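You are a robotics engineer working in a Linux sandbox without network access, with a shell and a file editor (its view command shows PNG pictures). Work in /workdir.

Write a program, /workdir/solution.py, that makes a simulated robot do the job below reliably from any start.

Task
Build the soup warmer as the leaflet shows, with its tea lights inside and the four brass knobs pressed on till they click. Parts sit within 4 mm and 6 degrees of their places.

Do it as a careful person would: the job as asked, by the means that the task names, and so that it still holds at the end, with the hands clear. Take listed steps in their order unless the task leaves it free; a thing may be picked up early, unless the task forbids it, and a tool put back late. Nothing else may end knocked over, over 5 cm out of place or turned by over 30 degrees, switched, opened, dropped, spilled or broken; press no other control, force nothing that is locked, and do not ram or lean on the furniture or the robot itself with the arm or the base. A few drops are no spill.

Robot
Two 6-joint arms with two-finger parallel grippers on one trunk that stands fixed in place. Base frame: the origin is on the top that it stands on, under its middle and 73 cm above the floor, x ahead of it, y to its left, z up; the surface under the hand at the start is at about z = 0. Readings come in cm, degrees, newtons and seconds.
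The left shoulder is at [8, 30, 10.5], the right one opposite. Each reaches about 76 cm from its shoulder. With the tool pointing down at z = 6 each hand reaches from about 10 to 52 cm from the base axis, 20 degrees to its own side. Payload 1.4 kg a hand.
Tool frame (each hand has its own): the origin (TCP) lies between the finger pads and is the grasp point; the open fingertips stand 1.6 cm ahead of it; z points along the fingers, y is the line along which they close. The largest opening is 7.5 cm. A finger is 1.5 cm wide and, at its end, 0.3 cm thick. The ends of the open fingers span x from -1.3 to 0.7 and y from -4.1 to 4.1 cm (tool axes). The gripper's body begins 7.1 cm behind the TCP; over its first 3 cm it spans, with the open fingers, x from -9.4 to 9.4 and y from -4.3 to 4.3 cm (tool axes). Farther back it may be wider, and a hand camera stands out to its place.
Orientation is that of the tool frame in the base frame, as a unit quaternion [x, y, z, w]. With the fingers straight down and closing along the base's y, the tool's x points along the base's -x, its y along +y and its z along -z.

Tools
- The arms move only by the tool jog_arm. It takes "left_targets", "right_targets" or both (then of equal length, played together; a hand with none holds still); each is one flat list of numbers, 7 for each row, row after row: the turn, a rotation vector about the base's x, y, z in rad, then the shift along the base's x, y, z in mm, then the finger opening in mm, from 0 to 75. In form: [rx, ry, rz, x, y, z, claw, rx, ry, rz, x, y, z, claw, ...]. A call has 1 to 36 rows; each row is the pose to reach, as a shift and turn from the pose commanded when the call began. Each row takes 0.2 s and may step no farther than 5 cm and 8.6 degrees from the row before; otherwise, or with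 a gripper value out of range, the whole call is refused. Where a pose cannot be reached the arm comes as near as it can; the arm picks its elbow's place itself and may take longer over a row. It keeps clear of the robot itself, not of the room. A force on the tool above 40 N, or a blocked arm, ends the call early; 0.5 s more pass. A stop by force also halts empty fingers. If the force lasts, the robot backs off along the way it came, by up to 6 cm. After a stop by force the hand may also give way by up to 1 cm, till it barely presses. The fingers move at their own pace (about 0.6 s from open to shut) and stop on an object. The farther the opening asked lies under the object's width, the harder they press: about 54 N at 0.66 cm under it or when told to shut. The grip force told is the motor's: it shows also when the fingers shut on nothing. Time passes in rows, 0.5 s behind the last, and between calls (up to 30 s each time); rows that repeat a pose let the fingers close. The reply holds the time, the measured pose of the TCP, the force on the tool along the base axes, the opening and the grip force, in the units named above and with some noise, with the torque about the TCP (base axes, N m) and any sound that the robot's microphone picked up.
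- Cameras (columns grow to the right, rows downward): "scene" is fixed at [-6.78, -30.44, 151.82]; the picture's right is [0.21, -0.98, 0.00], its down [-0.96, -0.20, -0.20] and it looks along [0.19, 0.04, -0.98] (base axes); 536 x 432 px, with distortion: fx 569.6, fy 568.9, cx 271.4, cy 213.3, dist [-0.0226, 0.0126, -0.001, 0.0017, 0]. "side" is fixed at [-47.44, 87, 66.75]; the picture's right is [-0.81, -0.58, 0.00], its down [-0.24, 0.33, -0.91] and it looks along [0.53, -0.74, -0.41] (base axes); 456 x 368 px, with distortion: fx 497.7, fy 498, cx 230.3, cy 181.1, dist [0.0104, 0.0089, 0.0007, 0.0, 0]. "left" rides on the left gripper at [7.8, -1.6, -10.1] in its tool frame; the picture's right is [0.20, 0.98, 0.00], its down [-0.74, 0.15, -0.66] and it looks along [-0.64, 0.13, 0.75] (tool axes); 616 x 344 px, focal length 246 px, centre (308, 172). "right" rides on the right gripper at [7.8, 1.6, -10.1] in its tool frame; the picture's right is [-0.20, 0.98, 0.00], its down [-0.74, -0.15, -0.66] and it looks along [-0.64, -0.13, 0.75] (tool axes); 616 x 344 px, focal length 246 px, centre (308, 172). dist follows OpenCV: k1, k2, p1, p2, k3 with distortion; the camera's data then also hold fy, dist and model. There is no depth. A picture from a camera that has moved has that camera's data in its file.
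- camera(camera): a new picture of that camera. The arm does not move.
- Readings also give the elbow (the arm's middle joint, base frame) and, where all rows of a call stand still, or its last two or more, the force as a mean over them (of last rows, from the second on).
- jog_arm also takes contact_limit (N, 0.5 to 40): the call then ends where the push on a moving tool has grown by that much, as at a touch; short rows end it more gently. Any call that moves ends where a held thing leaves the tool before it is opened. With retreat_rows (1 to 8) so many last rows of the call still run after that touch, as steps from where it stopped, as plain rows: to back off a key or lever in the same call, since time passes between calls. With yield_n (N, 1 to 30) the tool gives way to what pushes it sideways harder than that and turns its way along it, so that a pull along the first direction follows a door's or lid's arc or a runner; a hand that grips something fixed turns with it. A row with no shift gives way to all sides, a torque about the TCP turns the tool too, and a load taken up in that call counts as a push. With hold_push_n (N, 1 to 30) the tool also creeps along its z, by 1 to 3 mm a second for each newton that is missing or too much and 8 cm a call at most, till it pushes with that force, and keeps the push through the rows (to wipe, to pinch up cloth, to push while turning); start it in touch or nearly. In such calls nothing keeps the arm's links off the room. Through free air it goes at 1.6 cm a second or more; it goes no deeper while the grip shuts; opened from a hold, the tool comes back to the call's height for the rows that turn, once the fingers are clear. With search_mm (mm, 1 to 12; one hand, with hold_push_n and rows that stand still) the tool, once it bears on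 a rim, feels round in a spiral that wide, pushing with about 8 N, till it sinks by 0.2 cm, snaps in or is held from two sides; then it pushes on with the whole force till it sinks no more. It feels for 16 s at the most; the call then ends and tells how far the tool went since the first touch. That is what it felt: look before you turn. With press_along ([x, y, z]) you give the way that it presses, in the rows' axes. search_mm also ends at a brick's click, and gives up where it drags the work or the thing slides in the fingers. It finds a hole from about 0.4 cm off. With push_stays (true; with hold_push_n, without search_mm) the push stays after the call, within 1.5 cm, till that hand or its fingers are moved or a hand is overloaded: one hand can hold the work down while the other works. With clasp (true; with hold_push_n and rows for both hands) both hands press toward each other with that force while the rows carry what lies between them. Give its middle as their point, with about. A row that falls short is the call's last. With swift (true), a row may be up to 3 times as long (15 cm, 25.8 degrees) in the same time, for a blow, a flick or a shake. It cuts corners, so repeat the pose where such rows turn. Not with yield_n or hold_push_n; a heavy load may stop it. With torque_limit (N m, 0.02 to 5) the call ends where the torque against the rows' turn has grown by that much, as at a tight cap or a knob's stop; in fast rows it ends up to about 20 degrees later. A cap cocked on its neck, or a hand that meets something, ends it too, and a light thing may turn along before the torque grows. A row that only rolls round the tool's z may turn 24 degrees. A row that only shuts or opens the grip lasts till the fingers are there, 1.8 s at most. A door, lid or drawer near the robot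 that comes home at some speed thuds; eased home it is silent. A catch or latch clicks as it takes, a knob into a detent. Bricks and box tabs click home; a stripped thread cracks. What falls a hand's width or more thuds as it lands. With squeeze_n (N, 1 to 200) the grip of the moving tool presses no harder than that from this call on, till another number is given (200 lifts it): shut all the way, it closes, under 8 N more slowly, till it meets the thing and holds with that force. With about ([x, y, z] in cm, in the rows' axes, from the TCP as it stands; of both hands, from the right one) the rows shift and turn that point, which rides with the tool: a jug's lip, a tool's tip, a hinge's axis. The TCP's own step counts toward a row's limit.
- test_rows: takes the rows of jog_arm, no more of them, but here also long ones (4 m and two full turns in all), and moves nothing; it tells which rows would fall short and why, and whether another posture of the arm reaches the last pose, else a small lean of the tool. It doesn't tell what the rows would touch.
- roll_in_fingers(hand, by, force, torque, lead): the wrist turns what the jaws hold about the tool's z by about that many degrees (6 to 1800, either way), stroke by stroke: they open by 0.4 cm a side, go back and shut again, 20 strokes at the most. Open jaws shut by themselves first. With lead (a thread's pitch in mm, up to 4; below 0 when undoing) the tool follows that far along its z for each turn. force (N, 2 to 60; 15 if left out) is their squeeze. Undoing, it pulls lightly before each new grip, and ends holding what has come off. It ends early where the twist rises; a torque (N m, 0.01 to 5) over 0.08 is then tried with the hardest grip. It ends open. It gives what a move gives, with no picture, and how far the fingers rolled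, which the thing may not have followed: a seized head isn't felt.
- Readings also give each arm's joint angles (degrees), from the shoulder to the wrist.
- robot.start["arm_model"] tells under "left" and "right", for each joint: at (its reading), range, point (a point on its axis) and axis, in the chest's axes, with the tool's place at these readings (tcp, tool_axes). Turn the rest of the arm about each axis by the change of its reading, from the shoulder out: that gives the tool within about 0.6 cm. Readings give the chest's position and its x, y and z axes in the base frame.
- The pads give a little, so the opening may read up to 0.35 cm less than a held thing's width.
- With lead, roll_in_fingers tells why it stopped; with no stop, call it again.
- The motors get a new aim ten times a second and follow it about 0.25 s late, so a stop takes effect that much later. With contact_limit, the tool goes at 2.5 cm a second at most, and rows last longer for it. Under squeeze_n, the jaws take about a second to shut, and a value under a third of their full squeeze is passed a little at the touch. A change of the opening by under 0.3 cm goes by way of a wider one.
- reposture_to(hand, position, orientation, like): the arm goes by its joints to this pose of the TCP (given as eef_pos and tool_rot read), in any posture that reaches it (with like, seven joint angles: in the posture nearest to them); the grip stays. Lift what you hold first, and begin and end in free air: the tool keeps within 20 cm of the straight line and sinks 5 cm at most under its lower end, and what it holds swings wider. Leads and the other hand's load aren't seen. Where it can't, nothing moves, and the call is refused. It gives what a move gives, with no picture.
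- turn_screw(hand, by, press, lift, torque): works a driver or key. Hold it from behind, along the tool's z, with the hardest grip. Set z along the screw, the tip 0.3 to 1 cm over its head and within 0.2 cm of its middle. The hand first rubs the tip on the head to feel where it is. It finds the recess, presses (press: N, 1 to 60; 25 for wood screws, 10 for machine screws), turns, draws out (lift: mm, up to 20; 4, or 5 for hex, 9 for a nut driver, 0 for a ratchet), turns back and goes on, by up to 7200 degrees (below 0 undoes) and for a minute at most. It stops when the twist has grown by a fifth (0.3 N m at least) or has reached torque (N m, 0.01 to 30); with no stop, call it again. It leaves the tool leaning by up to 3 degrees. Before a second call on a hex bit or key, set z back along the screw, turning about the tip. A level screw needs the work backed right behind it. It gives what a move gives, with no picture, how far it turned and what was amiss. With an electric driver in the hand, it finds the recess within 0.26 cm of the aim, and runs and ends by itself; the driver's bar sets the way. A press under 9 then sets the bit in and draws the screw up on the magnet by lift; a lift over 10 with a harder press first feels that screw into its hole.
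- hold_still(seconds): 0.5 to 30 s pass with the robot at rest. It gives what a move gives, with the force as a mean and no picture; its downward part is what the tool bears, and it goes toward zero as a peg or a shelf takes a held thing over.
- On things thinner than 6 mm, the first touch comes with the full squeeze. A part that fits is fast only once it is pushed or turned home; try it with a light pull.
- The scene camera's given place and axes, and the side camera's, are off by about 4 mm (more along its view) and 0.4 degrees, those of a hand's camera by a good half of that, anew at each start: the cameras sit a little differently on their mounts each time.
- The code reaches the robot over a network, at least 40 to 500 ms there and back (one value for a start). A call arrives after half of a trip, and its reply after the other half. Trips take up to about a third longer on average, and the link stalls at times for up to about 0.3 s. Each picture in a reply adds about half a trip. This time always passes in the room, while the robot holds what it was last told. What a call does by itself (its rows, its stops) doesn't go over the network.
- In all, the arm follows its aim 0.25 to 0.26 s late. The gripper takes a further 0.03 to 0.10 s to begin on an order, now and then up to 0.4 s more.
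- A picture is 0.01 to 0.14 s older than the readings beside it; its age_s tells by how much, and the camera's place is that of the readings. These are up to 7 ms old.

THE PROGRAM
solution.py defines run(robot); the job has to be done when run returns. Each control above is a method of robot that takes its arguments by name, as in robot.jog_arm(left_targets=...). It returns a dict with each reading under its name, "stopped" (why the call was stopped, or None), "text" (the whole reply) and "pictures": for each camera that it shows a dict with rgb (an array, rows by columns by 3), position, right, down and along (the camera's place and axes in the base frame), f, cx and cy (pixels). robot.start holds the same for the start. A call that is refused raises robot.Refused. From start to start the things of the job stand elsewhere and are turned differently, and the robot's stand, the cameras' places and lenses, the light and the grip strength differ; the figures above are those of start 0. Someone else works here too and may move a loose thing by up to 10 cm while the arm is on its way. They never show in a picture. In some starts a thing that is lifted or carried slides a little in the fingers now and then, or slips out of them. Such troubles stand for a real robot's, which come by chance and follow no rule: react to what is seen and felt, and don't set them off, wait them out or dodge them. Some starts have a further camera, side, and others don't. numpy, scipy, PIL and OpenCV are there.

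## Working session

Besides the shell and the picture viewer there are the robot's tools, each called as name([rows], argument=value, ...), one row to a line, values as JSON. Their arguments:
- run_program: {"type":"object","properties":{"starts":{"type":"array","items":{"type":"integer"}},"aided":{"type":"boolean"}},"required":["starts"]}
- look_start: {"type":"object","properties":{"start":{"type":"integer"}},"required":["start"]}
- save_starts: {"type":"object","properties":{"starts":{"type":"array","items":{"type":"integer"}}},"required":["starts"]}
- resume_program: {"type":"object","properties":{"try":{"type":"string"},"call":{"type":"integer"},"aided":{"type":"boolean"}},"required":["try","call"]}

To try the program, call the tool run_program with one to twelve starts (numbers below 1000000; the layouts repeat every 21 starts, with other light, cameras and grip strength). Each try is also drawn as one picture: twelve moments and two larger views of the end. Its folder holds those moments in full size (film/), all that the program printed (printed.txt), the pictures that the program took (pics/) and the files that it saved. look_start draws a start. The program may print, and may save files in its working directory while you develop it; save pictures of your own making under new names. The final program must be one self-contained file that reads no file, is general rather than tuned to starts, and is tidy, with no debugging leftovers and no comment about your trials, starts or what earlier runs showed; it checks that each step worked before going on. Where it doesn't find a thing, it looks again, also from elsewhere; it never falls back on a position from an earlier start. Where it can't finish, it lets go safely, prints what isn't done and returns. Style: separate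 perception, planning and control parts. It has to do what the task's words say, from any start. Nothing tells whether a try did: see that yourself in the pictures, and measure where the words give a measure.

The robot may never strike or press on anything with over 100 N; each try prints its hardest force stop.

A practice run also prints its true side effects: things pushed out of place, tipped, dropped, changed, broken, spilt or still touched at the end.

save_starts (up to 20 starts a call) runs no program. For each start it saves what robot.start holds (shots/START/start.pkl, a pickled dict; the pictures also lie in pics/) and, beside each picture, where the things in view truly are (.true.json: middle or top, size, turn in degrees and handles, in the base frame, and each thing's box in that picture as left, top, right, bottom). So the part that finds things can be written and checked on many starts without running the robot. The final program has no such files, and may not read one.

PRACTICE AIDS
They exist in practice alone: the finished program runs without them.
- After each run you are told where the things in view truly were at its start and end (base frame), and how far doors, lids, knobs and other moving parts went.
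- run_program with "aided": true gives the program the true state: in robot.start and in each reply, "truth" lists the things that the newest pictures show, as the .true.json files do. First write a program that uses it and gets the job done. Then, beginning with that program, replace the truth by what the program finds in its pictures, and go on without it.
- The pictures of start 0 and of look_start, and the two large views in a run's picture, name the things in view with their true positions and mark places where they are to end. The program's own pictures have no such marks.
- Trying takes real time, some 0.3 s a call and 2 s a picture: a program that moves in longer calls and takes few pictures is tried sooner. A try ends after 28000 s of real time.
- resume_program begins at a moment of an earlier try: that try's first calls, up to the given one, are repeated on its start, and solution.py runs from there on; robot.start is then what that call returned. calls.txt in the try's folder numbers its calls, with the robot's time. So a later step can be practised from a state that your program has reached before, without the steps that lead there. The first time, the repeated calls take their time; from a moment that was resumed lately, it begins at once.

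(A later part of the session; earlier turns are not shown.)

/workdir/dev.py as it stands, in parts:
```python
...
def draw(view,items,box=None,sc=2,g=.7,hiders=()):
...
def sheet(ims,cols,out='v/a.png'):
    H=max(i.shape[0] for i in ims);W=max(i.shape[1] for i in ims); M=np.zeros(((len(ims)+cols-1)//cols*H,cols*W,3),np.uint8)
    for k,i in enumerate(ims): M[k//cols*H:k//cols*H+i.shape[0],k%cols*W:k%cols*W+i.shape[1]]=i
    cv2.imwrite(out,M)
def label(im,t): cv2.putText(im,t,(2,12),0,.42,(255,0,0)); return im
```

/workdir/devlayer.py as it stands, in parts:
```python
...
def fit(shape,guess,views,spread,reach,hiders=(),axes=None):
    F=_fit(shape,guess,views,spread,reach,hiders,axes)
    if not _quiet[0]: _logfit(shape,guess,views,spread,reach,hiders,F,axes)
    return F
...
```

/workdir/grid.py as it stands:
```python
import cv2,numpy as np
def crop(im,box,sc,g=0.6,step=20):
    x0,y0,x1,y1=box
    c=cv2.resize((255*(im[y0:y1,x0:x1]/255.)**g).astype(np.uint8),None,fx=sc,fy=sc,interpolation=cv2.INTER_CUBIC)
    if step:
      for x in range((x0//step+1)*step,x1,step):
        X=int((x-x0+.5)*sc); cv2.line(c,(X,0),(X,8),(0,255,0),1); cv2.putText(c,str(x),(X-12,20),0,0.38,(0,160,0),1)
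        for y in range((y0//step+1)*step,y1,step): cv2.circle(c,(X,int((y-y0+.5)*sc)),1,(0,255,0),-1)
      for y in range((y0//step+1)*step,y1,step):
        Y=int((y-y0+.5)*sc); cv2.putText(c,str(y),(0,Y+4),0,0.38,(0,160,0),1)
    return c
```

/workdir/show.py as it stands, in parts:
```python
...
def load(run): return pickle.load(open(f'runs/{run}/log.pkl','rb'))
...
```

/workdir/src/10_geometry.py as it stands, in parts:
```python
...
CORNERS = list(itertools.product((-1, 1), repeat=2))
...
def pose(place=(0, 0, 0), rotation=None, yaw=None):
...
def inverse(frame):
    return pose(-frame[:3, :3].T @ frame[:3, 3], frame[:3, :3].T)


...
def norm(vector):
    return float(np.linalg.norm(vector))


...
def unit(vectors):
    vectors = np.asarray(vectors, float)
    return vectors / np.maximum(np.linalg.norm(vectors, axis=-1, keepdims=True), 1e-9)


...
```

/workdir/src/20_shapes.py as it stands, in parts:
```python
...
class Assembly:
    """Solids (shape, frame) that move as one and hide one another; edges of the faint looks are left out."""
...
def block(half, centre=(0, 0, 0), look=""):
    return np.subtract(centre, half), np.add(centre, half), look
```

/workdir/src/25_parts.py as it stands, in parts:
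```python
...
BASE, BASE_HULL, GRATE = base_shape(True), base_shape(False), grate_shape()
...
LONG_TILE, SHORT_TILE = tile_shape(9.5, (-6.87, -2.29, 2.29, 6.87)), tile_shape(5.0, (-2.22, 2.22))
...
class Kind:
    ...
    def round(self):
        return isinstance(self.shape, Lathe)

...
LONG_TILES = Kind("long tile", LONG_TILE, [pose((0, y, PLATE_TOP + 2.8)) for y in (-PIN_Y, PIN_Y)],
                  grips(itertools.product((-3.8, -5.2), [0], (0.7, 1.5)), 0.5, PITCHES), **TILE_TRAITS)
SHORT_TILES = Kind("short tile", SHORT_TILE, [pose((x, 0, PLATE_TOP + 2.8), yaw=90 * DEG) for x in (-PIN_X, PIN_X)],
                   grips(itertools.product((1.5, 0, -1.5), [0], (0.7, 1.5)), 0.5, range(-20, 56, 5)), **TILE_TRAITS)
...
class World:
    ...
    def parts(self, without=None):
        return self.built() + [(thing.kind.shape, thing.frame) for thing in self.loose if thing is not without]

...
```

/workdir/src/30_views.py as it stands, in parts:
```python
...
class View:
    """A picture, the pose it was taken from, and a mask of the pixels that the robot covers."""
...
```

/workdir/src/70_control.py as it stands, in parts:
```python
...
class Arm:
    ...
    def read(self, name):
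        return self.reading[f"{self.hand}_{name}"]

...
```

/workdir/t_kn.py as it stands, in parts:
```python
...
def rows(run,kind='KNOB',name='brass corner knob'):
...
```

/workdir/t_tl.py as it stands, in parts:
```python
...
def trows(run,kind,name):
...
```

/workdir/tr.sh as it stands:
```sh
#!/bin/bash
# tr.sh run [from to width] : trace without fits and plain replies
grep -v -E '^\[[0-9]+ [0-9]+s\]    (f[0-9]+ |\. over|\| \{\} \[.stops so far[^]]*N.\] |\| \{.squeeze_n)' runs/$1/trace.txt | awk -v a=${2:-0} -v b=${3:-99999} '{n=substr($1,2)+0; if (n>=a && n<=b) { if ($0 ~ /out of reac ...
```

View /workdir/v/a.png

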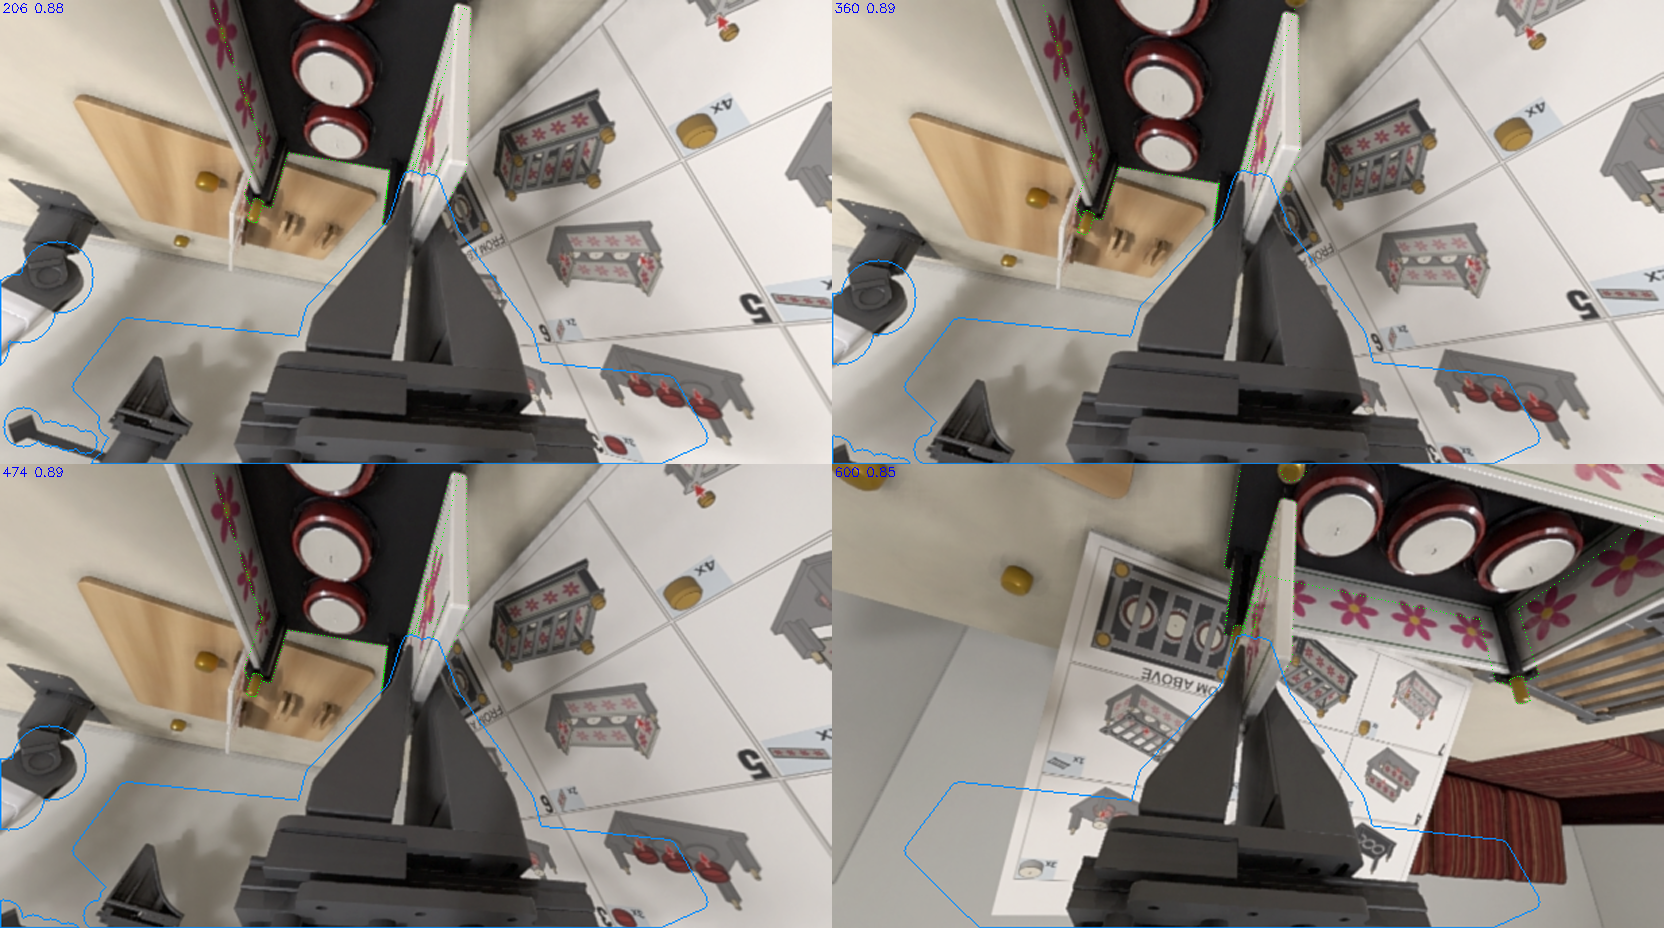

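```bash
cd /workdir; cat > t_x2.py <<'EOF'
exec(open('t_tl.py').read().split("if sys.argv[0]")[0])
import copy
def cases(runs):
  for run in runs:
    for kind,name in (('LONG_TILE','long'),('SHORT_TILE','short')):
        L,out=trows(run,kind,name); G=[]
        for r in out:
            if r[3][2]<12.5: continue
            if G and r[0]-G[-1][-1][0]<40: G[-1].append(r)
            else: G.append([r])
        for g in G: yield run,L,name,g[:3]
def assembly_at(L,f):
    B=f['F'][0]; T=L['calls'][f['n']-1][2].get('truth',[]); mem=[(BASE,pose())]
    for k,nm in ((LONG_TILES,'long'),(SHORT_TILES,'short')):
        for s in k.seats:
            if any(nm in t['name'] and norm(np.array(t['centre'])-(B@s)[:3,3])<1.8 for t in T): mem.append((k.shape,s))
    return Assembly(mem,('white','stripe')),mem
if sys.argv[0].endswith('t_x2.py'):
  for run,L,name,g in cases(sys.argv[1:]):
    E={}
    for r in g:
        f,S,V,H=parts(run,L,r[2]); v=V[0]; T,K=H[-1]; B=f['F'][0]; A,mem=assembly_at(L,f); H=[h for h in H if h[0] not in (LONG_TILE,SHORT_TILE) or h[1][2,3]<4.2 or h[1] is K]
        def err(B,K): return r[5]@((inverse(B)@K)[:3,3]-r[4])*10
        E.setdefault('log',[]).append(err(B,K))
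        Bf=fit(A,B,[v],(2,2,2,3,3,3),5,H); Bf=fit(A,Bf.frame,[v],(2,2,2,3,3,3),3,H); E.setdefault('Bfree',[]).append(err(Bf.frame,K))
        Kf=fit(T,K,[v],(2,2,2,3,3,3),5,[(BASE,B)]); Kf=fit(T,Kf.frame,[v],(2,2,2,3,3,3),3,[(BASE,B)]); E.setdefault('Kfree',[]).append(err(B,Kf.frame))
        E.setdefault('both',[]).append(err(Bf.frame,Kf.frame))
    print(run[:3],run[9:],name,g[0][2],' '.join(f'{k} {np.mean(e,0).round(1)}' for k,e in E.items()))
EOF
OMP_NUM_THREADS=1 python3 t_x2.py 023_start3 023_start19 022_start14 022_start19 021_start1 020_start18 | sed -E 's/ +/ /g'
```

```text
023 3 long 155 log [ 1.1 0.9 -0.9] Bfree [ 1.1 0.5 -1. ] Kfree [ 1.7 1.1 -2.7] both [ 1.7 0.7 -2.8]
023 3 long 201 log [ 3. 0.9 -1.8] Bfree [ 3.4 0.9 -0.7] Kfree [ 4. 1.2 -3.6] both [ 4.4 1.2 -2.6]
023 3 long 355 log [ 3.2 1.7 -4.3] Bfree [ 3.6 1.9 -3.1] Kfree [ 3.7 2.1 -6.4] both [ 4.1 2.2 -5.2]
023 3 short 547 log [ 0.8 -0.4 0.1] Bfree [ 0.7 -0.5 0.5] Kfree [ 0.8 -0.4 0.2] both [ 0.6 -0.5 0.6]
023 19 long 156 log [-0.1 -0.9 -1.7] Bfree [-0.1 -0.9 -1.7] Kfree [-0.2 -1. -1.4] both [-0.2 -0.9 -1.4]
023 19 long 204 log [ 1.4 -0. -4.5] Bfree [ 0. -0.4 -5.4] Kfree [ 4.6 -1.8 -11.5] both [ 3.3 -2.1 -12.3]
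023 19 short 267 log [ 1.3 0.7 -0.5] Bfree [ 1.2 0.8 -0.2] Kfree [ 1.5 0.6 -1.1] both [ 1.4 0.7 -0.8]
023 19 short 315 log [-7.6 -0.2 14.1] Bfree [-5.9 0.5 14.1] Kfree [-9.2 -0.3 15.9] both [-7.5 0.4 15.9]
022 14 long 140 log [ 1.1 0.9 -1.4] Bfree [ 1.1 0.8 -1.4] Kfree [ 1.4 1. -2.2] both [ 1.4 0.9 -2.2]
022 14 long 188 log [ 3.8 1.8 -3.2] Bfree [ 4.3 1.2 -1.9] Kfree [ 4. 2.1 -4.4] both [ 4.5 1.5 -3.2]
022 14 short 236 log [ 0.4 -0.4 -1.5] Bfree [ 0.2 -0.6 -1.4] Kfree [ 0.4 -0.4 -1.4] both [ 0.2 -0.6 -1.3]
022 19 long 150 log [ 0.5 -0.7 -2. ] Bfree [ 0.5 -0.6 -2.1] Kfree [ 0.4 -0.7 -1.9] both [ 0.4 -0.6 -1.9]
022 19 long 203 log [ 1.1 1.9 -2.6] Bfree [ 0.7 1.6 -4.8] Kfree [ 3.6 0.4 -8.5] both [ 3.3 0.1 -10.7]
022 19 short 269 log [ 1.5 -0. -1.8] Bfree [ 1.3 0.4 -0.6] Kfree [ 1.9 -0.1 -2.8] both [ 1.7 0.2 -1.7]
022 19 short 355 log [ 0.5 0.5 -0.1] Bfree [ 1.3 1. -0.2] Kfree [ 4.2 1.1 -2.6] both [ 5.1 1.5 -2.7]
021 1 long 140 log [ 0.9 0.5 -1.8] Bfree [ 0.8 0.5 -1.8] Kfree [ 0.8 0.5 -2. ] both [ 0.8 0.5 -2. ]
021 1 long 188 log [ 0.2 -0.1 -1.7] Bfree [ 2.7 1. -0.8] Kfree [ 2.4 0.7 -6.8] both [ 4.8 1.8 -5.9]
021 1 short 241 log [ 0.5 0.4 -1.2] Bfree [ 2.2 -0.2 -2.4] Kfree [ 0.8 0.5 -1.7] both [ 2.5 -0.1 -3. ]
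021 1 short 289 log [ 0.3 0.5 -0.7] Bfree [-0.8 -0.8 1.8] Kfree [ 0.9 0.7 -1.4] both [-0.3 -0.6 1. ]
020 18 long 181 log [ 0.6 -0.5 -0.9] Bfree [ 0.6 -0.5 -1. ] Kfree [ 0.8 -0.4 -1.4] both [ 0.8 -0.5 -1.5]
020 18 long 217 log [ 0.6 -0.6 0.2] Bfree [ 0.5 -0.9 0.7] Kfree [ 1.3 -0.4 -1.6] both [ 1.2 -0.6 -1.1]
020 18 short 253 log [ 0.3 -0.2 -0.2] Bfree [-0.2 -0.1 0.2] Kfree [ 0.3 -0.2 -0.2] both [-0.1 -0. 0.2]
020 18 short 289 log [ 0.8 0.8 -0.6] Bfree [0.5 0.6 0.2] Kfree [ 2.9 1.6 -5.6] both [ 2.6 1.4 -4.9]
```

```bash
cd /workdir; cat > t_x3.py <<'EOF'
exec(open('t_tl.py').read().split("if sys.argv[0]")[0])
ims=[]
for run,i in (('023_start3',360),('023_start19',204),('022_start14',188),('021_start1',188)):
    L=load(run); f,S,V,H=parts(run,L,i); v=V[0]
    ims.append(label(draw(v,[H[-1]],(275,0,375,180),4.2,1.0,[]),f"{i}"))
sheet(ims,4)
EOF
OMP_NUM_THREADS=1 python3 t_x3.py
```

```text
(no output)
```

View /workdir/v/a.png

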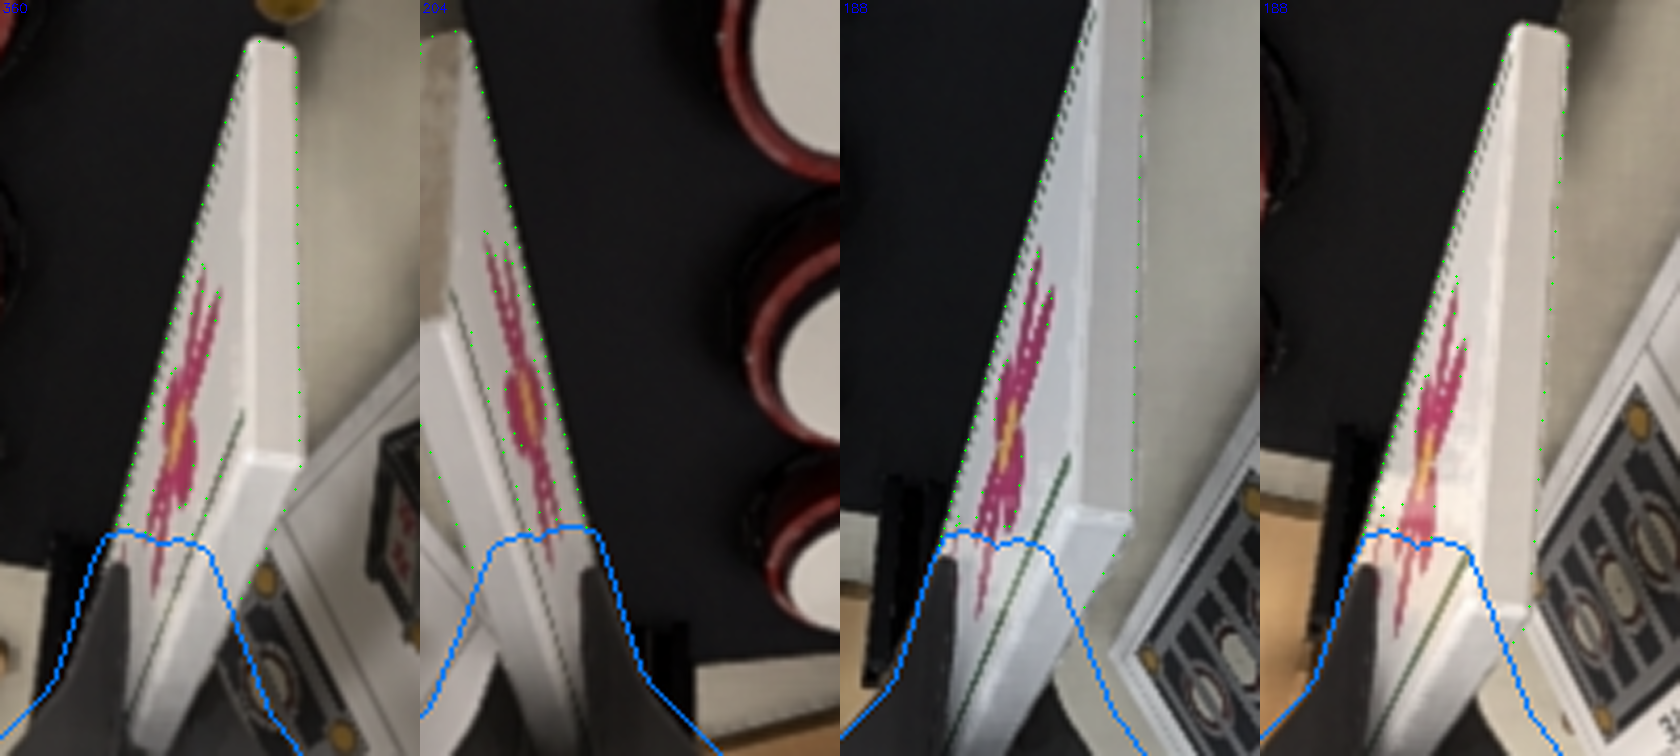

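```bash
cd /workdir; cat > t_x4.py <<'EOF'
exec(open('t_x2.py').read().split("if sys.argv[0].endswith('t_x2")[0])
import pickle
D=[]
for run,L,name,g in cases(sys.argv[1:]):
    for r in g:
        f,S,V,H=parts(run,L,r[2]); ft=L['fits'][r[2]-1]; tool=ft['axes']@pose((0,0,-0.4))
        if abs((r[5]@(r[3]-r[4]))[2])>0.9: continue
        v=V[0]; v.cues={}; v.colours=v.colours.astype(np.float16)
        D.append((run,name,g[0][2],v.__dict__,f['F'][0],H[-1][1],tool,r[4],r[5]))
pickle.dump(D,open('tiles.pkl','wb')); print(len(D))
EOF
OMP_NUM_THREADS=1 python3 t_x4.py 023_start3 023_start19 022_start14 022_start19 021_start1 020_start18 020_start5 019_start{1,3,6,8,11,12,14,15,16,18,19} 018_start17
cat > t_x5.py <<'EOF'
exec(open('dev.py').read())
D=pickle.load(open('tiles.pkl','rb'))
def mkview(d):
    v=View.__new__(View); v.__dict__=dict(d); v.colours=v.colours.astype(np.float32); v.cues={}; return v
D=[(a,b,c,mkview(d),*e) for a,b,c,d,*e in D]
class W: pass
def test(label,shapes,rounds=4,verbose=False,fh=None):
    E={}; S=[]
    for run,name,i,v,B,K,tool,true,R in D:
        w=W(); w.base=B; held=inverse(tool)@K
        for _ in range(rounds): held=(fh or fit_held)(shapes[name],held,v,tool,w); held=held[0] if isinstance(held,tuple) else held
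        E.setdefault((run,name,i),[]).append(R@((inverse(B)@tool@held)[:3,3]-true)*10)
    for name in ('long','short'):
        M=np.array([np.mean(e,0) for k,e in E.items() if k[1]==name])
        print(label,name,len(M),'mean',M.mean(0).round(2),'sd',M.std(0).round(2),'max',abs(M).max(0).round(1),flush=True)
    if verbose:
        for k,e in E.items():
            if abs(np.mean(e,0)[0])>2 or abs(np.mean(e,0)[1])>1.2: print('  ',k,np.mean(e,0).round(1))
if __name__=='__main__' and sys.argv[0].endswith('t_x5.py'):
    test('logged',dict(long=LONG_TILE,short=SHORT_TILE),0)
    t=time.time(); test('now',dict(long=LONG_TILE,short=SHORT_TILE),3,True); print(time.time()-t)
EOF
OMP_NUM_THREADS=1 python3 t_x5.py
```

```text
Traceback (most recent call last):
  File "/workdir/t_x4.py", line 4, in <module>
    for run,L,name,g in cases(sys.argv[1:]):
                        ~~~~~^^^^^^^^^^^^^^
  File "<string>", line 6, in cases
  File "<string>", line 3, in trows
  File "<string>", line 3, in load
FileNotFoundError: [Errno 2] No such file or directory: 'runs/018_start17/log.pkl'
Traceback (most recent call last):
  File "/workdir/t_x5.py", line 2, in <module>
    D=pickle.load(open('tiles.pkl','rb'))
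                  ~~~~^^^^^^^^^^^^^^^^^^
FileNotFoundError: [Errno 2] No such file or directory: 'tiles.pkl'
```

```bash
cd /workdir; OMP_NUM_THREADS=1 python3 t_x4.py 023_start3 023_start19 022_start14 022_start19 021_start1 020_start18 020_start5 019_start{1,3,6,8,11,12,14,15,16,18,19} 2>&1 | tail -3;  OMP_NUM_THREADS=1 python3 t_x5.py
```

```text
52
logged long 15 mean [ 1.22  0.27 -1.96] sd [1.12 0.98 1.23] max [3.8 1.9 4.5]
logged short 10 mean [ 0.72  0.19 -0.8 ] sd [0.4  0.43 0.63] max [1.5 0.8 1.8]
now long 15 mean [ 1.4   0.28 -2.45] sd [1.16 1.03 1.31] max [3.8 1.9 5. ]
now short 10 mean [ 0.82  0.21 -0.97] sd [0.4  0.45 0.73] max [1.6 0.9 2. ]
   ('023_start3', 'long', 201) [ 3.6  1.  -2.2]
   ('023_start3', 'long', 355) [ 3.3  1.8 -5. ]
   ('022_start14', 'long', 188) [ 3.8  1.9 -3.7]
   ('022_start19', 'long', 203) [ 1.2  1.7 -3.1]
29.644715785980225
```

```bash
cd /workdir; cat > t_x6.py <<'EOF'
exec(open('t_x5.py').read().split("if __name__")[0])
class Slab(Shape):
    def __init__(s,half,marks,r,dense,crease,thick=0.25,h=2.8):
        super().__init__([block((half,thick,h),look="white")],marks=marks,spacing=0.25,glance=0.08); s.r=r; s.crease=crease
        P,T,A,B,K=s.creases; short=abs(T[:,1])>0.5
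        if dense:
            ex=[]
            for sx,sz in CORNERS:
                p=np.array([(sx*half,y,sz*h) for y in np.linspace(-0.15,0.15,dense)]); n=len(p)
                ex.append((p,np.tile((0,1.,0),(n,1)),np.tile((sx,0.,0),(n,1)),np.tile((0,0.,sz),(n,1)),np.full(n,'white','U8')))
            s.creases=[np.concatenate([c[~short]]+[e[i] for e in ex]) for i,c in enumerate(s.creases)]
    def outline(s,eye,pa):
        P,T,A,B,K=s.creases; fa=((eye-P)*A).sum(1)>0; fb=((eye-P)*B).sum(1)>0
        keep=fa!=fb; p,t,o=P[keep],T[keep],(A+B)[keep]
        ac=unit(np.cross(t,p-eye)); ac*=np.sign((ac*o).sum(1,keepdims=True)); parts=[(p-s.r*o+s.r*ac,t,ac,K[keep])]
        if s.crease:
            keep=fa&fb&((abs(T[:,1])>0.5)|(s.crease>1)); p,t,o=P[keep],T[keep],(A+B)[keep]
            parts.append((p-s.r*o+s.r*unit(o),t,(A-B)[keep],np.full(len(p),'any','U8')))
        for points,outward,facing,look in s.marks:
            if unit(eye-points.mean(0))@facing>s.glance: parts.append((points,np.cross(facing,outward),outward,np.full(len(points),look,"U8")))
        return [np.concatenate(c) for c in zip(*parts)]
def mk(r,dense,crease,marks=True,**k): return dict(long=Slab(9.5,LONG_TILE.marks if marks is True else [m for m in LONG_TILE.marks if m.look in marks],r,dense,crease,**k),short=Slab(5,SHORT_TILE.marks if marks is True else [m for m in SHORT_TILE.marks if m.look in marks],r,dense,crease,**k))
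if sys.argv[0].endswith('t_x6.py'):
  for a in sys.argv[1:]: test(a,eval('mk('+a+')'),3)
EOF
(OMP_NUM_THREADS=1 python3 t_x6.py 0.06,0,0 0.12,0,0 0.08,8,0 0.08,8,1 0.08,8,2 > o1.txt &  OMP_NUM_THREADS=1 python3 t_x6.py "0.08,8,0,('red',)" "0.08,8,1,('red',)" "0.08,8,1,()" "0.08,16,1"  "0.08,8,0,thick=0.23" > o2.txt; wait); cat o1.txt o2.txt
```

```text
0.06,0,0 long 15 mean [ 0.81  0.25 -2.16] sd [1.1  0.99 1.48] max [3.3 1.9 5. ]
0.06,0,0 short 10 mean [ 0.39  0.2  -0.66] sd [0.43 0.44 0.69] max [1.2 0.8 1.7]
0.12,0,0 long 15 mean [ 0.29  0.22 -2.06] sd [1.09 0.92 1.55] max [2.6 1.9 5.5]
0.12,0,0 short 10 mean [-0.02  0.19 -0.49] sd [0.48 0.46 0.71] max [0.9 0.8 1.6]
0.08,8,0 long 15 mean [ 0.62  0.26 -2.2 ] sd [1.05 0.96 1.57] max [3.1 1.9 5.3]
0.08,8,0 short 10 mean [ 0.29  0.2  -0.57] sd [0.44 0.44 0.7 ] max [1.1 0.7 1.6]
0.08,8,1 long 15 mean [ 0.67  0.22 -1.86] sd [1.09 0.95 1.55] max [3.3 1.8 5.4]
0.08,8,1 short 10 mean [ 0.26  0.2  -0.51] sd [0.44 0.44 0.67] max [1.1 0.8 1.7]
0.08,8,2 long 15 mean [ 0.71  0.28 -1.82] sd [1.11 0.94 1.54] max [3.4 1.9 5.6]
0.08,8,2 short 10 mean [ 0.27  0.23 -0.44] sd [0.35 0.43 0.55] max [0.8 0.8 1.1]
0.08,8,0,('red',) long 15 mean [ 0.57  0.28 -2.14] sd [1.05 0.97 1.6 ] max [2.9 1.9 5.2]
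0.08,8,0,('red',) short 10 mean [ 0.26  0.2  -0.55] sd [0.46 0.43 0.75] max [1.1 0.8 1.6]
0.08,8,1,('red',) long 15 mean [ 0.65  0.24 -1.8 ] sd [1.06 0.94 1.53] max [3.1 1.7 5.2]
0.08,8,1,('red',) short 10 mean [ 0.23  0.2  -0.48] sd [0.44 0.43 0.7 ] max [1.1 0.8 1.6]
0.08,8,1,() long 15 mean [ 0.71  0.27 -2.14] sd [0.97 0.97 1.27] max [2.9 1.9 4.9]
0.08,8,1,() short 10 mean [ 0.35  0.21 -0.74] sd [0.42 0.41 0.67] max [1.1 0.7 1.8]
0.08,16,1 long 15 mean [ 0.72  0.23 -1.85] sd [1.04 0.93 1.47] max [3.3 1.8 5.4]
0.08,16,1 short 10 mean [ 0.26  0.2  -0.51] sd [0.44 0.44 0.67] max [1.1 0.7 1.7]
0.08,8,0,thick=0.23 long 15 mean [ 0.17  0.23 -2.21] sd [1.16 0.88 1.59] max [2.1 1.9 5.6]
0.08,8,0,thick=0.23 short 10 mean [ 0.08  0.18 -0.27] sd [0.44 0.49 0.68] max [0.9 0.9 1.3]
```

```bash
cd /workdir; OMP_NUM_THREADS=1 python3 t_kn.py 023_start3 022_start14 021_start1 | cut -c1-130; ./tr.sh 023_start3 800 1400 120 | grep -v -E "examine|confirm" | head -70
```

```text
023_start3 893 left 3 pin [10.  6.] err along,lat,up [-2.2 -1.3  1.6] sd [0.3 0.1 0.1] ray z -0.71
023_start3 943 right 1 pin [-10.   6.] err along,lat,up [-1.1 -2.3  0.1] sd [0. 0. 0.] ray z -0.58
023_start3 1015 left 8 pin [10. -5.] err along,lat,up [-1.3 -0.3  0.3] sd [0.3 0.2 0.3] ray z -0.72
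023_start3 1129 left 19 pin [-10.  -5.] err along,lat,up [0.4 1.  0.9] sd [0.3 0.3 0.2] ray z -0.65
023_start3 1282 left 1 pin [-10.  -6.] err along,lat,up [ 1.8 -0.9 -1. ] sd [0. 0. 0.] ray z -0.66
022_start14 600 left 1 pin [10.  6.] err along,lat,up [ 0.2 -0.4  1. ] sd [0. 0. 0.] ray z -0.79
022_start14 636 left 1 pin [-10.   5.] err along,lat,up [-0.2 -0.2 -0.5] sd [0. 0. 0.] ray z -0.72
022_start14 706 left 1 pin [10. -5.] err along,lat,up [ 1.1 -0.6 -0.4] sd [0. 0. 0.] ray z -0.73
022_start14 778 left 1 pin [-10.  -5.] err along,lat,up [-0.3 -1.2  0.1] sd [0. 0. 0.] ray z -0.72
021_start1 531 right 5 pin [-10.   6.] err along,lat,up [-1.1 -0.3 -0.1] sd [0.4 0.4 0.1] ray z -0.49
021_start1 585 left 1 pin [10.  6.] err along,lat,up [-0.4  1.4  0.9] sd [0. 0. 0.] ray z -0.94
021_start1 699 left 1 pin [10. -5.] err along,lat,up [-1.3  0.5  0.1] sd [0. 0. 0.] ray z -0.71
021_start1 741 right 2 pin [-10.  -5.] err along,lat,up [ 0.2 -0.2  0.1] sd [0.2 0.2 0.2] ray z -0.43
[803] . in [0.8 -0.8 72. -0.5 -0.7 -0.2] 7.0 7.26
[817] . in [0.9 0.6 48.8 0. -0.1 -0.1] 5.3 4.89
[820] . in [1. 0.7 39.1 -0.2 -0.3 0. ] 3.8 3.94
[823] . in [1.3 -0.1 -0.9 -0. -0.1 0.5] -0.15 -0.08
[829] -> truth [39.2, 11.5, 4.6] y16.0 T0 SEATED
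[835] -> truth [39.0, 50.5, 2.4] y-90.0 T0 grate[40. 49.7 2.4]T0l+0.01
[835] pick left grate[40. 49.7 2.4]T0l c-0.0 ->0 [37.6 20.3 8.1]T0 pitch10
[845] seat 0
[862] . in [0.7 -0.4 10.7 0. -0.2 -0.1] 1.1 1.11
[865] . in [-0.1 -0.2 0.8 0.3 -0. -0.1] -0.15 0.12
[868] -> truth [36.6, 21.2, 8.1] y-75.0 T0 SEATED
[875] -> truth [27.7, -1.9, 1.8] y89.0 T0 knob[28.3 -2.6 1.7]T0l+0.17 knob[22.2 -30.5 0.8]T0 knob[51.6 -10.7 0.8]T0 knob
[875] pick left knob[28.3 -2.6 1.7]T0l c1.2 ->3 [29.6 28.7 9.3]T0 pitch10
[885] seat 3
[896] . in [1.1 0.5 13.1 -0.1 -1.4 0.1] 0.45 1.31
[907] . in [-1.7 0.2 5.8 0. -0.3 0. ] 0.45 0.58
[908] | {} ['heard: snap'] [-1.8, -1.2, 1.0] 2.06 53.3
[912] -> truth [28.7, 29.3, 9.4] y133.0 T0 SEATED
[921] -> truth [51.4, -10.6, 0.9] y-86.0 T0 knob[51.8 -11.5 0.8]T0r+0.10 knob[58.8 -4.1 0.8]T0 knob[22.2 -30.5 0.8]T0
[921] pick right knob[51.8 -11.5 0.8]T0r c1.7 ->1 [34.7 9.3 9.4]T0 pitch20
[936] seat 1
[953] . in [-1.5 0.2 2.8 0. -0.2 -0. ] 0.45 0.28
[956] . in [-0.4 0.2 1.7 0.1 -0.7 -0. ] -0.15 0.17
[957] | {'hold_push_n': 20, 'press_along': [0, 0, -1]} ['heard: snap'] [-0.7, -1.9, 14.4] 2.02 53.8
[958] | {'hold_push_n': 2, 'press_along': [0, 0, -1]} [] [-5.0, -6.5, 7.9] 2.02 54.4
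[959] | {} ['stopped in row 1 (right hand): the force on the tool passed its limit at 40 N (the readings are from after 
[961] -> truth [34.1, 10.0, 9.4] y-42.0 T0 SEATED
[968] -> truth [21.5, -29.8, 0.9] y32.0 T0 knob[21.6 -30.6 0.8]T0r+0.24 knob[58.8 -4.1 0.8]T0
[968] pick right knob[21.6 -30.6 0.8]T0r c1.5 ->None [21. 9. 1.]T0 pitch5
[978] set_down
[990] -> truth [20.4, 9.7, 0.9] y137.0 T0 knob[21.1 9. 0.8]T0r+0.18 knob[58.8 -4.1 0.8]T0
[999] -> truth [20.4, 9.7, 0.9] y137.0 T0 knob[21.2 9. 0.8]T0l+0.16 knob[58.8 -4.1 0.8]T0
[999] pick left knob[21.2 9. 0.8]T0l c1.2 ->2 [40.2 31.5 9.3]T0 pitch10
[1009] seat 2
[1023] . in [1. 2. 11.9 0.1 -1.5 -0. ] 0.45 1.19
[1039] . in [-0.1 -1.3 11.8 0.1 -1. -0.1] 0.45 1.18
[1048] . in [-1.5 1.8 11.6 0.2 -1. 0.1] 0.45 1.16
[1057] . in [-0.5 -0.1 5. -0.1 0. 0.2] 0.45 0.5
[1060] . in [-0.1 0. 1.1 0. -0.4 -0.1] -0.15 0.11
[1061] | {'hold_push_n': 20, 'press_along': [0, 0, -1]} ['heard: snap'] [1.0, 0.4, 17.8] 2.09 53.7
[1062] | {'hold_push_n': 2, 'press_along': [0, 0, -1]} [] [-4.9, -0.4, 7.9] 2.09 53.9
[1065] -> truth [39.3, 32.2, 9.4] y-164.0 T0 SEATED
[1074] -> truth [58.0, -2.9, 0.9] y29.0 T0 knob[58.3 -4. 0.8]T0r+0.17
[1074] pick right knob[58.3 -4. 0.8]T0r c3.7 ->None [21. 9. 1.]T0 pitch50
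[1087] set_down
[1103] -> truth [20.2, 9.7, 0.9] y14.0 T0 knob[20.9 8.9 0.8]T0r+0.16
[1112] -> truth [20.2, 9.7, 0.9] y14.0 T0 knob[21. 9. 0.8]T0l+0.17
[1112] pick left knob[21. 9. 0.8]T0l c1.4 ->0 [45.2 12. 9.4]T0 pitch15
[1121] seat 0
[1140] . in [-0.6 0.7 12. 0.2 -1.4 -0.2] 0.45 1.2
[1150] . in [-0.2 0.9 12.2 0.2 -0.7 -0.3] 0.45 1.22
[1168] . in [-1.8 -2.6 12.6 0.1 -0.5 -0.2] 0.45 1.26
[1179] . in [-1.3 0.7 12.4 -0.1 -1.2 -0. ] 0.45 1.24
[1199] . in [0.3 -2.1 12. -0. -1.3 -0.4] 0.45 1.2
[1210] . in [1.9 2. 12.5 -0.2 -1.5 -0.1] 0.45 1.25
[1220] . in [-5.1 -0.6 12.5 0.2 -0.7 -0.1] 0.45 1.25
[1231] . in [-2.1 0.8 12.2 -0.1 -1.1 -0.1] 0.45 1.22
[1248] . in [0.9 -2.2 12.4 0.1 -1.4 -0.3] 0.45 1.24
[1250] TROUBLE a knob does not go into its seat
[1250] -> truth [44.2, 12.9, 12.4] y44.0 T0 NOT
[1250] recover
[1251] set_down
[1251] TROUBLE the left arm cannot get to a place
[1251] recover
[1252] set_down
[1266] -> truth [20.2, 9.8, 0.9] y59.0 T0 knob[21. 9.1 0.8]T0l+0.16
[1266] pick left knob[21. 9.1 0.8]T0l c1.6 ->0 [45.4 12.1 9.3]T0 pitch15
[1276] seat 0
[1293] . in [0.7 0.3 0.4 -0.1 0.4 -0.1] 0.45 0.04
[1295] | {} ['heard: snap'] [2.6, -1.3, 2.6] 2.03 54.0
```

```bash
cd /workdir; cat > t_k2.py <<'EOF'
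exec(open('t_kn.py').read().split("if sys.argv[0].endswith('t_kn")[0])
L,out=rows(sys.argv[1]); a,b=int(sys.argv[2]),int(sys.argv[3]); R={r[0]:r for r in out}
for n in range(a,b+1):
    c,k,e=L['calls'][n-1]
    if c=='camera' and n in R:
        r=R[n]; pin=np.r_[np.sign(r[3][:2])*(10,5.5),9.35]; T=[t for t in e['truth'] if 'knob' in t['name']]; t=max(T,key=lambda t:t['centre'][2])
        print(n,'   CAM seen',((r[3]-pin)*10).round(1),'true',((r[4]-pin)*10).round(1),'tilt',t['tilt'])
    elif c=='jog_arm':
        h='left' if 'left_targets' in k else 'right'; r=np.reshape(k[h+'_targets'],(-1,7)); print(n,len(r),r[-1,3:6].round(1),'pos',(np.array(e[h+'_eef_pos'])*10).round(1),'F',e[h+'_force'])
EOF
OMP_NUM_THREADS=1 python3 t_k2.py 023_start3 1124 1200 | sed -E 's/ +/ /g'
```

```text
1124 10 [213.9 70. -3.1] pos [441.1 130.3 139.3] F [5.4, -1.7, 2.2]
1125 CAM seen [-0.2 2.6 35.1] true [-1. 3.9 34.5] tilt 0
1126 4 [ -3.2 4.3 -20. ] pos [438.7 133.9 116.8] F [6.0, -2.1, 2.9]
1127 1 [-0.5 0.4 1.5] pos [437.7 135.2 116.6] F [3.7, -1.7, 1.6]
1128 1 [ 0.2 -0.6 2.7] pos [437.4 134.5 119.4] F [-2.8, 0.9, -2.3]
1129 CAM seen [ 4.4 5.4 15.6] true [ 3.9 6.6 14.5] tilt 0
1130 1 [ 0.6 -0.1 -1. ] pos [437.5 134.7 119.5] F [-0.8, 0.2, -1.0]
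1131 1 [ 0.5 -0.3 -1.1] pos [439. 134.4 120.2] F [-2.2, 1.0, -1.6]
1132 1 [-1. -0. -1.8] pos [438.7 133.9 118.6] F [2.4, -0.9, 0.5]
1133 1 [-0.7 0.5 -0.2] pos [437.8 134.4 116.3] F [2.7, -0.8, 0.6]
1134 1 [ 0.1 -0. 1.3] pos [437.8 134.6 116.2] F [1.2, -0.1, 0.0]
1135 1 [ 0.2 -0.2 2.2] pos [437.8 135.5 117.9] F [-8.0, 3.2, -4.5]
1136 1 [ 0.2 -1.1 0.5] pos [437.4 133.3 119.5] F [-5.8, 2.6, -3.7]
1137 1 [ 0.4 0.7 -0.6] pos [437.5 133.7 119.9] F [5.3, -2.6, 2.0]
1138 6 [ 0.6 0.6 -11.5] pos [438.4 134.6 116. ] F [1.6, -1.0, 3.4]
1139 5 [-0.3 -0.3 -7.6] pos [438.4 135.1 115.2] F [-4.7, 0.9, 2.5]
1140 CAM seen [ 4.1 4.7 12. ] true [ 3.7 5.6 11.5] tilt 1
1141 1 [-0.5 0.4 19.8] pos [436.3 135.3 119.9] F [-8.1, 2.6, -3.7]
1142 1 [ 1.6 0.2 15.1] pos [438.9 134.8 132.7] F [-3.2, 1.7, -2.4]
1143 CAM seen [ 4.1 4.1 28.7] true [ 3.7 5.6 27.5] tilt 1
1144 1 [ -0. -1.1 -13.4] pos [440. 134.6 120.1] F [-5.0, 2.2, -2.9]
1145 1 [-1.1 -0.9 -0.8] pos [438.9 133.1 120. ] F [1.7, -0.4, 0.5]
1146 CAM seen [ 3.5 3.7 16.3] true [ 3.4 4.7 15.5] tilt 0
1147 1 [-0.3 -0.3 -1.9] pos [438.5 133.1 118.7] F [2.2, -0.4, 0.0]
1148 6 [ 0.1 -0.4 -10.6] pos [438.3 133.8 115.8] F [1.8, -1.6, 4.8]
1149 5 [ 0.3 -1.1 -7.7] pos [438.2 133.2 115.5] F [-0.5, -0.2, 4.6]
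1150 CAM seen [ 4.2 4.2 12.2] true [ 3.7 5.6 11.5] tilt 1
1151 1 [ 0.2 2.5 19.7] pos [437.4 134.9 120.1] F [-3.8, 1.3, -2.6]
1152 1 [ 1. 0.8 15.1] pos [439.5 134.1 134.4] F [1.7, -0.2, -1.2]
1153 CAM seen [ 3.9 3.8 30.7] true [ 3.4 4.7 29.5] tilt 1
1154 1 [ -2.8 -1. -15.2] pos [436.9 134.8 118.7] F [6.3, -3.1, 1.7]
1155 1 [-0.1 -1. 0.3] pos [436.7 134.3 118.3] F [-1.6, 0.6, -2.0]
1156 1 [ 0. -1.2 0.9] pos [437.1 133.3 120.2] F [-1.5, 1.6, -1.5]
1157 CAM seen [ 4.9 5.5 16.4] true [ 3.9 6.6 15.5] tilt 0
1158 1 [-0.7 -1.2 -2. ] pos [436.6 131.1 119.1] F [2.3, -1.1, 0.5]
1159 1 [-0.2 1. -0.9] pos [436. 131.8 117.5] F [2.3, -1.4, 0.8]
1160 1 [0.2 0.2 0.4] pos [435.7 132.1 117.5] F [-5.9, 2.2, -4.3]
1161 1 [0.7 0. 0.7] pos [437.7 132.3 119.9] F [5.9, -2.8, 3.0]
1162 1 [-0.8 -0.1 -1. ] pos [437.1 132.9 118.5] F [7.6, -3.1, 2.6]
1163 1 [-0.7 -0.8 -0.3] pos [436. 130.9 117.9] F [-3.8, 2.0, -2.2]
1164 1 [0.2 0.7 0.2] pos [436.1 131.3 118.2] F [1.1, -1.2, -0.4]
1165 1 [0.3 0.8 0. ] pos [436.1 132. 118. ] F [1.0, -0.8, 0.1]
1166 6 [ 0.3 0.1 -9.8] pos [436.2 132.7 116.1] F [3.7, -1.3, 6.3]
1167 5 [ 0.2 -0.6 -7.9] pos [435.9 131.5 115.6] F [-0.3, 0.2, 5.1]
1168 CAM seen [ 2.8 7.8 12.6] true [ 2.3 8.1 11.5] tilt 0
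1169 1 [-0.7 1.5 19.9] pos [434.3 132.3 120.6] F [-7.3, 3.0, -4.8]
1170 1 [ 0.9 0.7 14.9] pos [436.6 133.1 133.1] F [-3.8, 1.7, -3.2]
1171 CAM seen [ 2.7 7. 29.1] true [ 2.3 8.1 28.5] tilt 0
1172 1 [ 0.4 3.1 -13.3] pos [436.6 136.3 122.1] F [7.9, -4.5, 2.8]
1173 1 [ 0.4 -0.1 -2.3] pos [436.9 136. 120.2] F [1.3, -0.4, -0.2]
1174 CAM seen [ 6. 6.5 16.4] true [ 5.2 7.3 15.5] tilt 0
1175 1 [ 0.7 -0.4 -1.8] pos [437.4 135.9 119.2] F [0.0, -1.0, 0.3]
1176 1 [ 0.2 -0.3 -0.8] pos [437.3 135.4 118.9] F [-6.5, 3.2, -4.1]
1177 6 [ 0.4 0.1 -10.5] pos [438.5 135.3 116. ] F [5.0, -2.2, 5.5]
1178 5 [-0.8 0.2 -7.6] pos [438.3 135.5 115.4] F [-0.8, -1.1, 4.6]
1179 CAM seen [ 4.8 5.1 12.4] true [ 3.7 5.6 11.5] tilt 1
1180 4 [-1. 1.2 20.3] pos [436.3 137.4 120.9] F [4.3, -2.3, 0.2]
1181 1 [ 1. -0.7 14.8] pos [438.1 136.4 133. ] F [1.4, 0.3, -0.6]
1182 CAM seen [ 5.7 4.5 28.5] true [ 5.9 6.1 27.5] tilt 1
1183 1 [ 0.1 -2.6 -13.3] pos [437.8 135.3 121.2] F [3.4, -0.8, 2.0]
1184 1 [ 0.4 -1.5 -1.5] pos [437.9 133.4 121.1] F [0.5, 0.4, 0.1]
1185 CAM seen [ 4.3 5.1 17.4] true [ 3.7 5.6 16.5] tilt 0
1186 1 [ 0.1 -1.3 -1.7] pos [438.2 133. 121. ] F [-1.7, 1.2, -1.6]
1187 1 [-0.2 -0.9 -1.6] pos [438.7 132.2 118.8] F [1.4, -0.4, -1.1]
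1188 CAM seen [ 2.9 4.1 14.7] true [ 2.4 5. 13.5] tilt 0
1189 1 [-1.3 0. -0.2] pos [438.2 130.4 118.8] F [-0.3, -0.3, -0.1]
1190 1 [-0.8 1.8 -0.2] pos [437. 132. 116.6] F [2.0, -0.8, 1.1]
1191 1 [0.3 0.1 1.2] pos [436.9 131.9 116.7] F [-0.4, -0.4, -1.7]
1192 1 [0.5 0.3 1.9] pos [436.4 132.8 116.8] F [-1.3, 0.0, -1.9]
1193 1 [ 1. -0.6 1.8] pos [438. 132.1 121.8] F [-1.3, -0.3, -2.0]
1194 1 [-0.3 0.1 -1.9] pos [437.9 131.9 121.4] F [1.4, -0.2, 0.2]
1195 1 [-0.5 0.3 -2.8] pos [436.6 132.8 117.8] F [2.3, -1.3, 0.8]
1196 1 [ 0.5 -0.3 0.5] pos [436.2 131.8 118.5] F [6.4, -2.1, 1.2]
1197 6 [ 1.3 0.3 -9.9] pos [438. 131.7 116.3] F [2.3, -1.9, 3.9]
1198 5 [-0.5 0.4 -7.7] pos [437.8 132. 115.4] F [1.0, -0.2, 7.0]
1199 CAM seen [ 1.7 6.1 12. ] true [ 1.1 7.4 11.5] tilt 1
1200 4 [-0.6 1.2 20.2] pos [436.8 132.6 120.7] F [-8.3, 3.6, -3.3]
```

```bash
cd /workdir; grep " PIN " runs/023_start3/trace.txt | awk '{print $1,$3,$6,$7,$0}' | sed -E 's/^(\S+ \S+ \S+ \S+) .*moved/\1/' | awk '{n=substr($3,1)+0; if (n>=0.3) print}' | head -50
```

```text
[889 f715 0.70 n35 [ 0.2 -0.3  0.   0.   0.  -0. ]
[893 f719 0.40 n8 [-0.4  1.5 -0.   0.   0.   0. ]
[896 f723 0.44 n9 [-0.3  1.5 -0.   0.   0.   0. ]
[900 f727 0.74 n35 [-0.1 -0.1 -0.   0.   0.  -0. ]
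[904 f731 0.99 n3 [-0.1  0.  -0.   0.   0.   0. ]
[941 f747 0.82 n39 [ 0.8 -1.1 -0.   0.   0.   0. ]
[943 f751 0.91 n15 [-0.2 -0.2 -0.   0.   0.  -0. ]
[1013 f780 0.76 n36 [ 0.3 -0.6  0.   0.   0.  -0. ]
[1015 f784 0.49 n9 [-0.2  0.5 -0.  -0.  -0.   0. ]
[1023 f788 0.61 n7 [-0.1  0.3 -0.  -0.  -0.   0. ]
[1026 f792 0.69 n35 [ 0.4 -0.1  0.  -0.   0.  -0. ]
[1029 f796 0.92 n5 [-0.   0.4 -0.  -0.  -0.  -0. ]
[1031 f800 0.57 n7 [-0.5  1.4 -0.   0.   0.  -0. ]
[1039 f804 0.74 n4 [-0.4  1.7 -0.   0.   0.  -0. ]
[1042 f808 0.67 n35 [-0.2  0.2 -0.   0.   0.   0. ]
[1044 f812 0.37 n5 [-0.   0.2 -0.  -0.  -0.  -0. ]
[1048 f816 1.00 n2 [ 0.1 -0.5  0.  -0.  -0.   0. ]
[1051 f820 0.70 n36 [-0.9 -0.1 -0.   0.  -0.  -0. ]
[1054 f824 0.43 n9 [-0.5  1.3 -0.   0.   0.   0. ]
[1125 f853 0.53 n36 [-5.5  1.8 -0.1 -0.  -0.   0. ]
[1129 f857 0.35 n12 [ 0.2  0.8  0.   0.  -0.   0. ]
[1143 f865 0.50 n36 [ 0.1  0.3  0.  -0.   0.   0. ]
[1146 f869 0.47 n16 [ 0.1  0.5  0.  -0.   0.   0. ]
[1153 f877 0.48 n36 [-0.3  0.1 -0.  -0.  -0.   0. ]
[1157 f881 0.43 n12 [ 0.2  0.6  0.   0.  -0.   0. ]
[1171 f889 0.45 n36 [-0.4  0.1 -0.   0.  -0.   0. ]
[1174 f893 0.36 n10 [ 0.2  0.5  0.   0.  -0.   0. ]
[1182 f901 0.58 n37 [-0.2 -0.1 -0.   0.  -0.   0. ]
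[1185 f905 0.44 n16 [ 0.1  0.7  0.  -0.  -0.   0. ]
[1188 f909 0.44 n14 [ 0.2  0.6 -0.   0.  -0.   0. ]
[1199 f913 0.31 n8 [ 0.4  0.8  0.   0.  -0.   0. ]
[1202 f917 0.51 n36 [-0.  -0.2 -0.  -0.   0.   0. ]
[1205 f921 0.40 n16 [ 0.1  0.7 -0.   0.  -0.   0. ]
[1210 f925 0.46 n14 [-0.1 -0.2 -0.   0.  -0.   0. ]
[1213 f929 0.56 n37 [-0.2  0.1 -0.   0.  -0.   0. ]
[1216 f933 0.50 n2 [-0.1 -0.3 -0.  -0.   0.  -0. ]
[1223 f941 0.46 n23 [-0.1  0.9 -0.   0.  -0.   0. ]
[1226 f945 0.36 n11 [ 0.3  0.7 -0.  -0.   0.  -0. ]
[1234 f953 0.52 n37 [ 0.4  0.3  0.  -0.   0.  -0. ]
[1237 f957 0.37 n15 [ 0.1  0.7  0.  -0.   0.   0. ]
[1248 f961 0.44 n10 [ 0.1  0.4  0.  -0.   0.   0. ]
[1280 f971 0.79 n37 [ 0.3 -0.6  0.   0.   0.  -0. ]
[1282 f975 0.85 n15 [ 0.1  0.2 -0.  -0.  -0.  -0. ]
```

```bash
cd /workdir; OMP_NUM_THREADS=1 python3 show.py 023_start3 715 747 780 853 865 971 r=30 s=4.5 c=6
```

```text
(no output)
```

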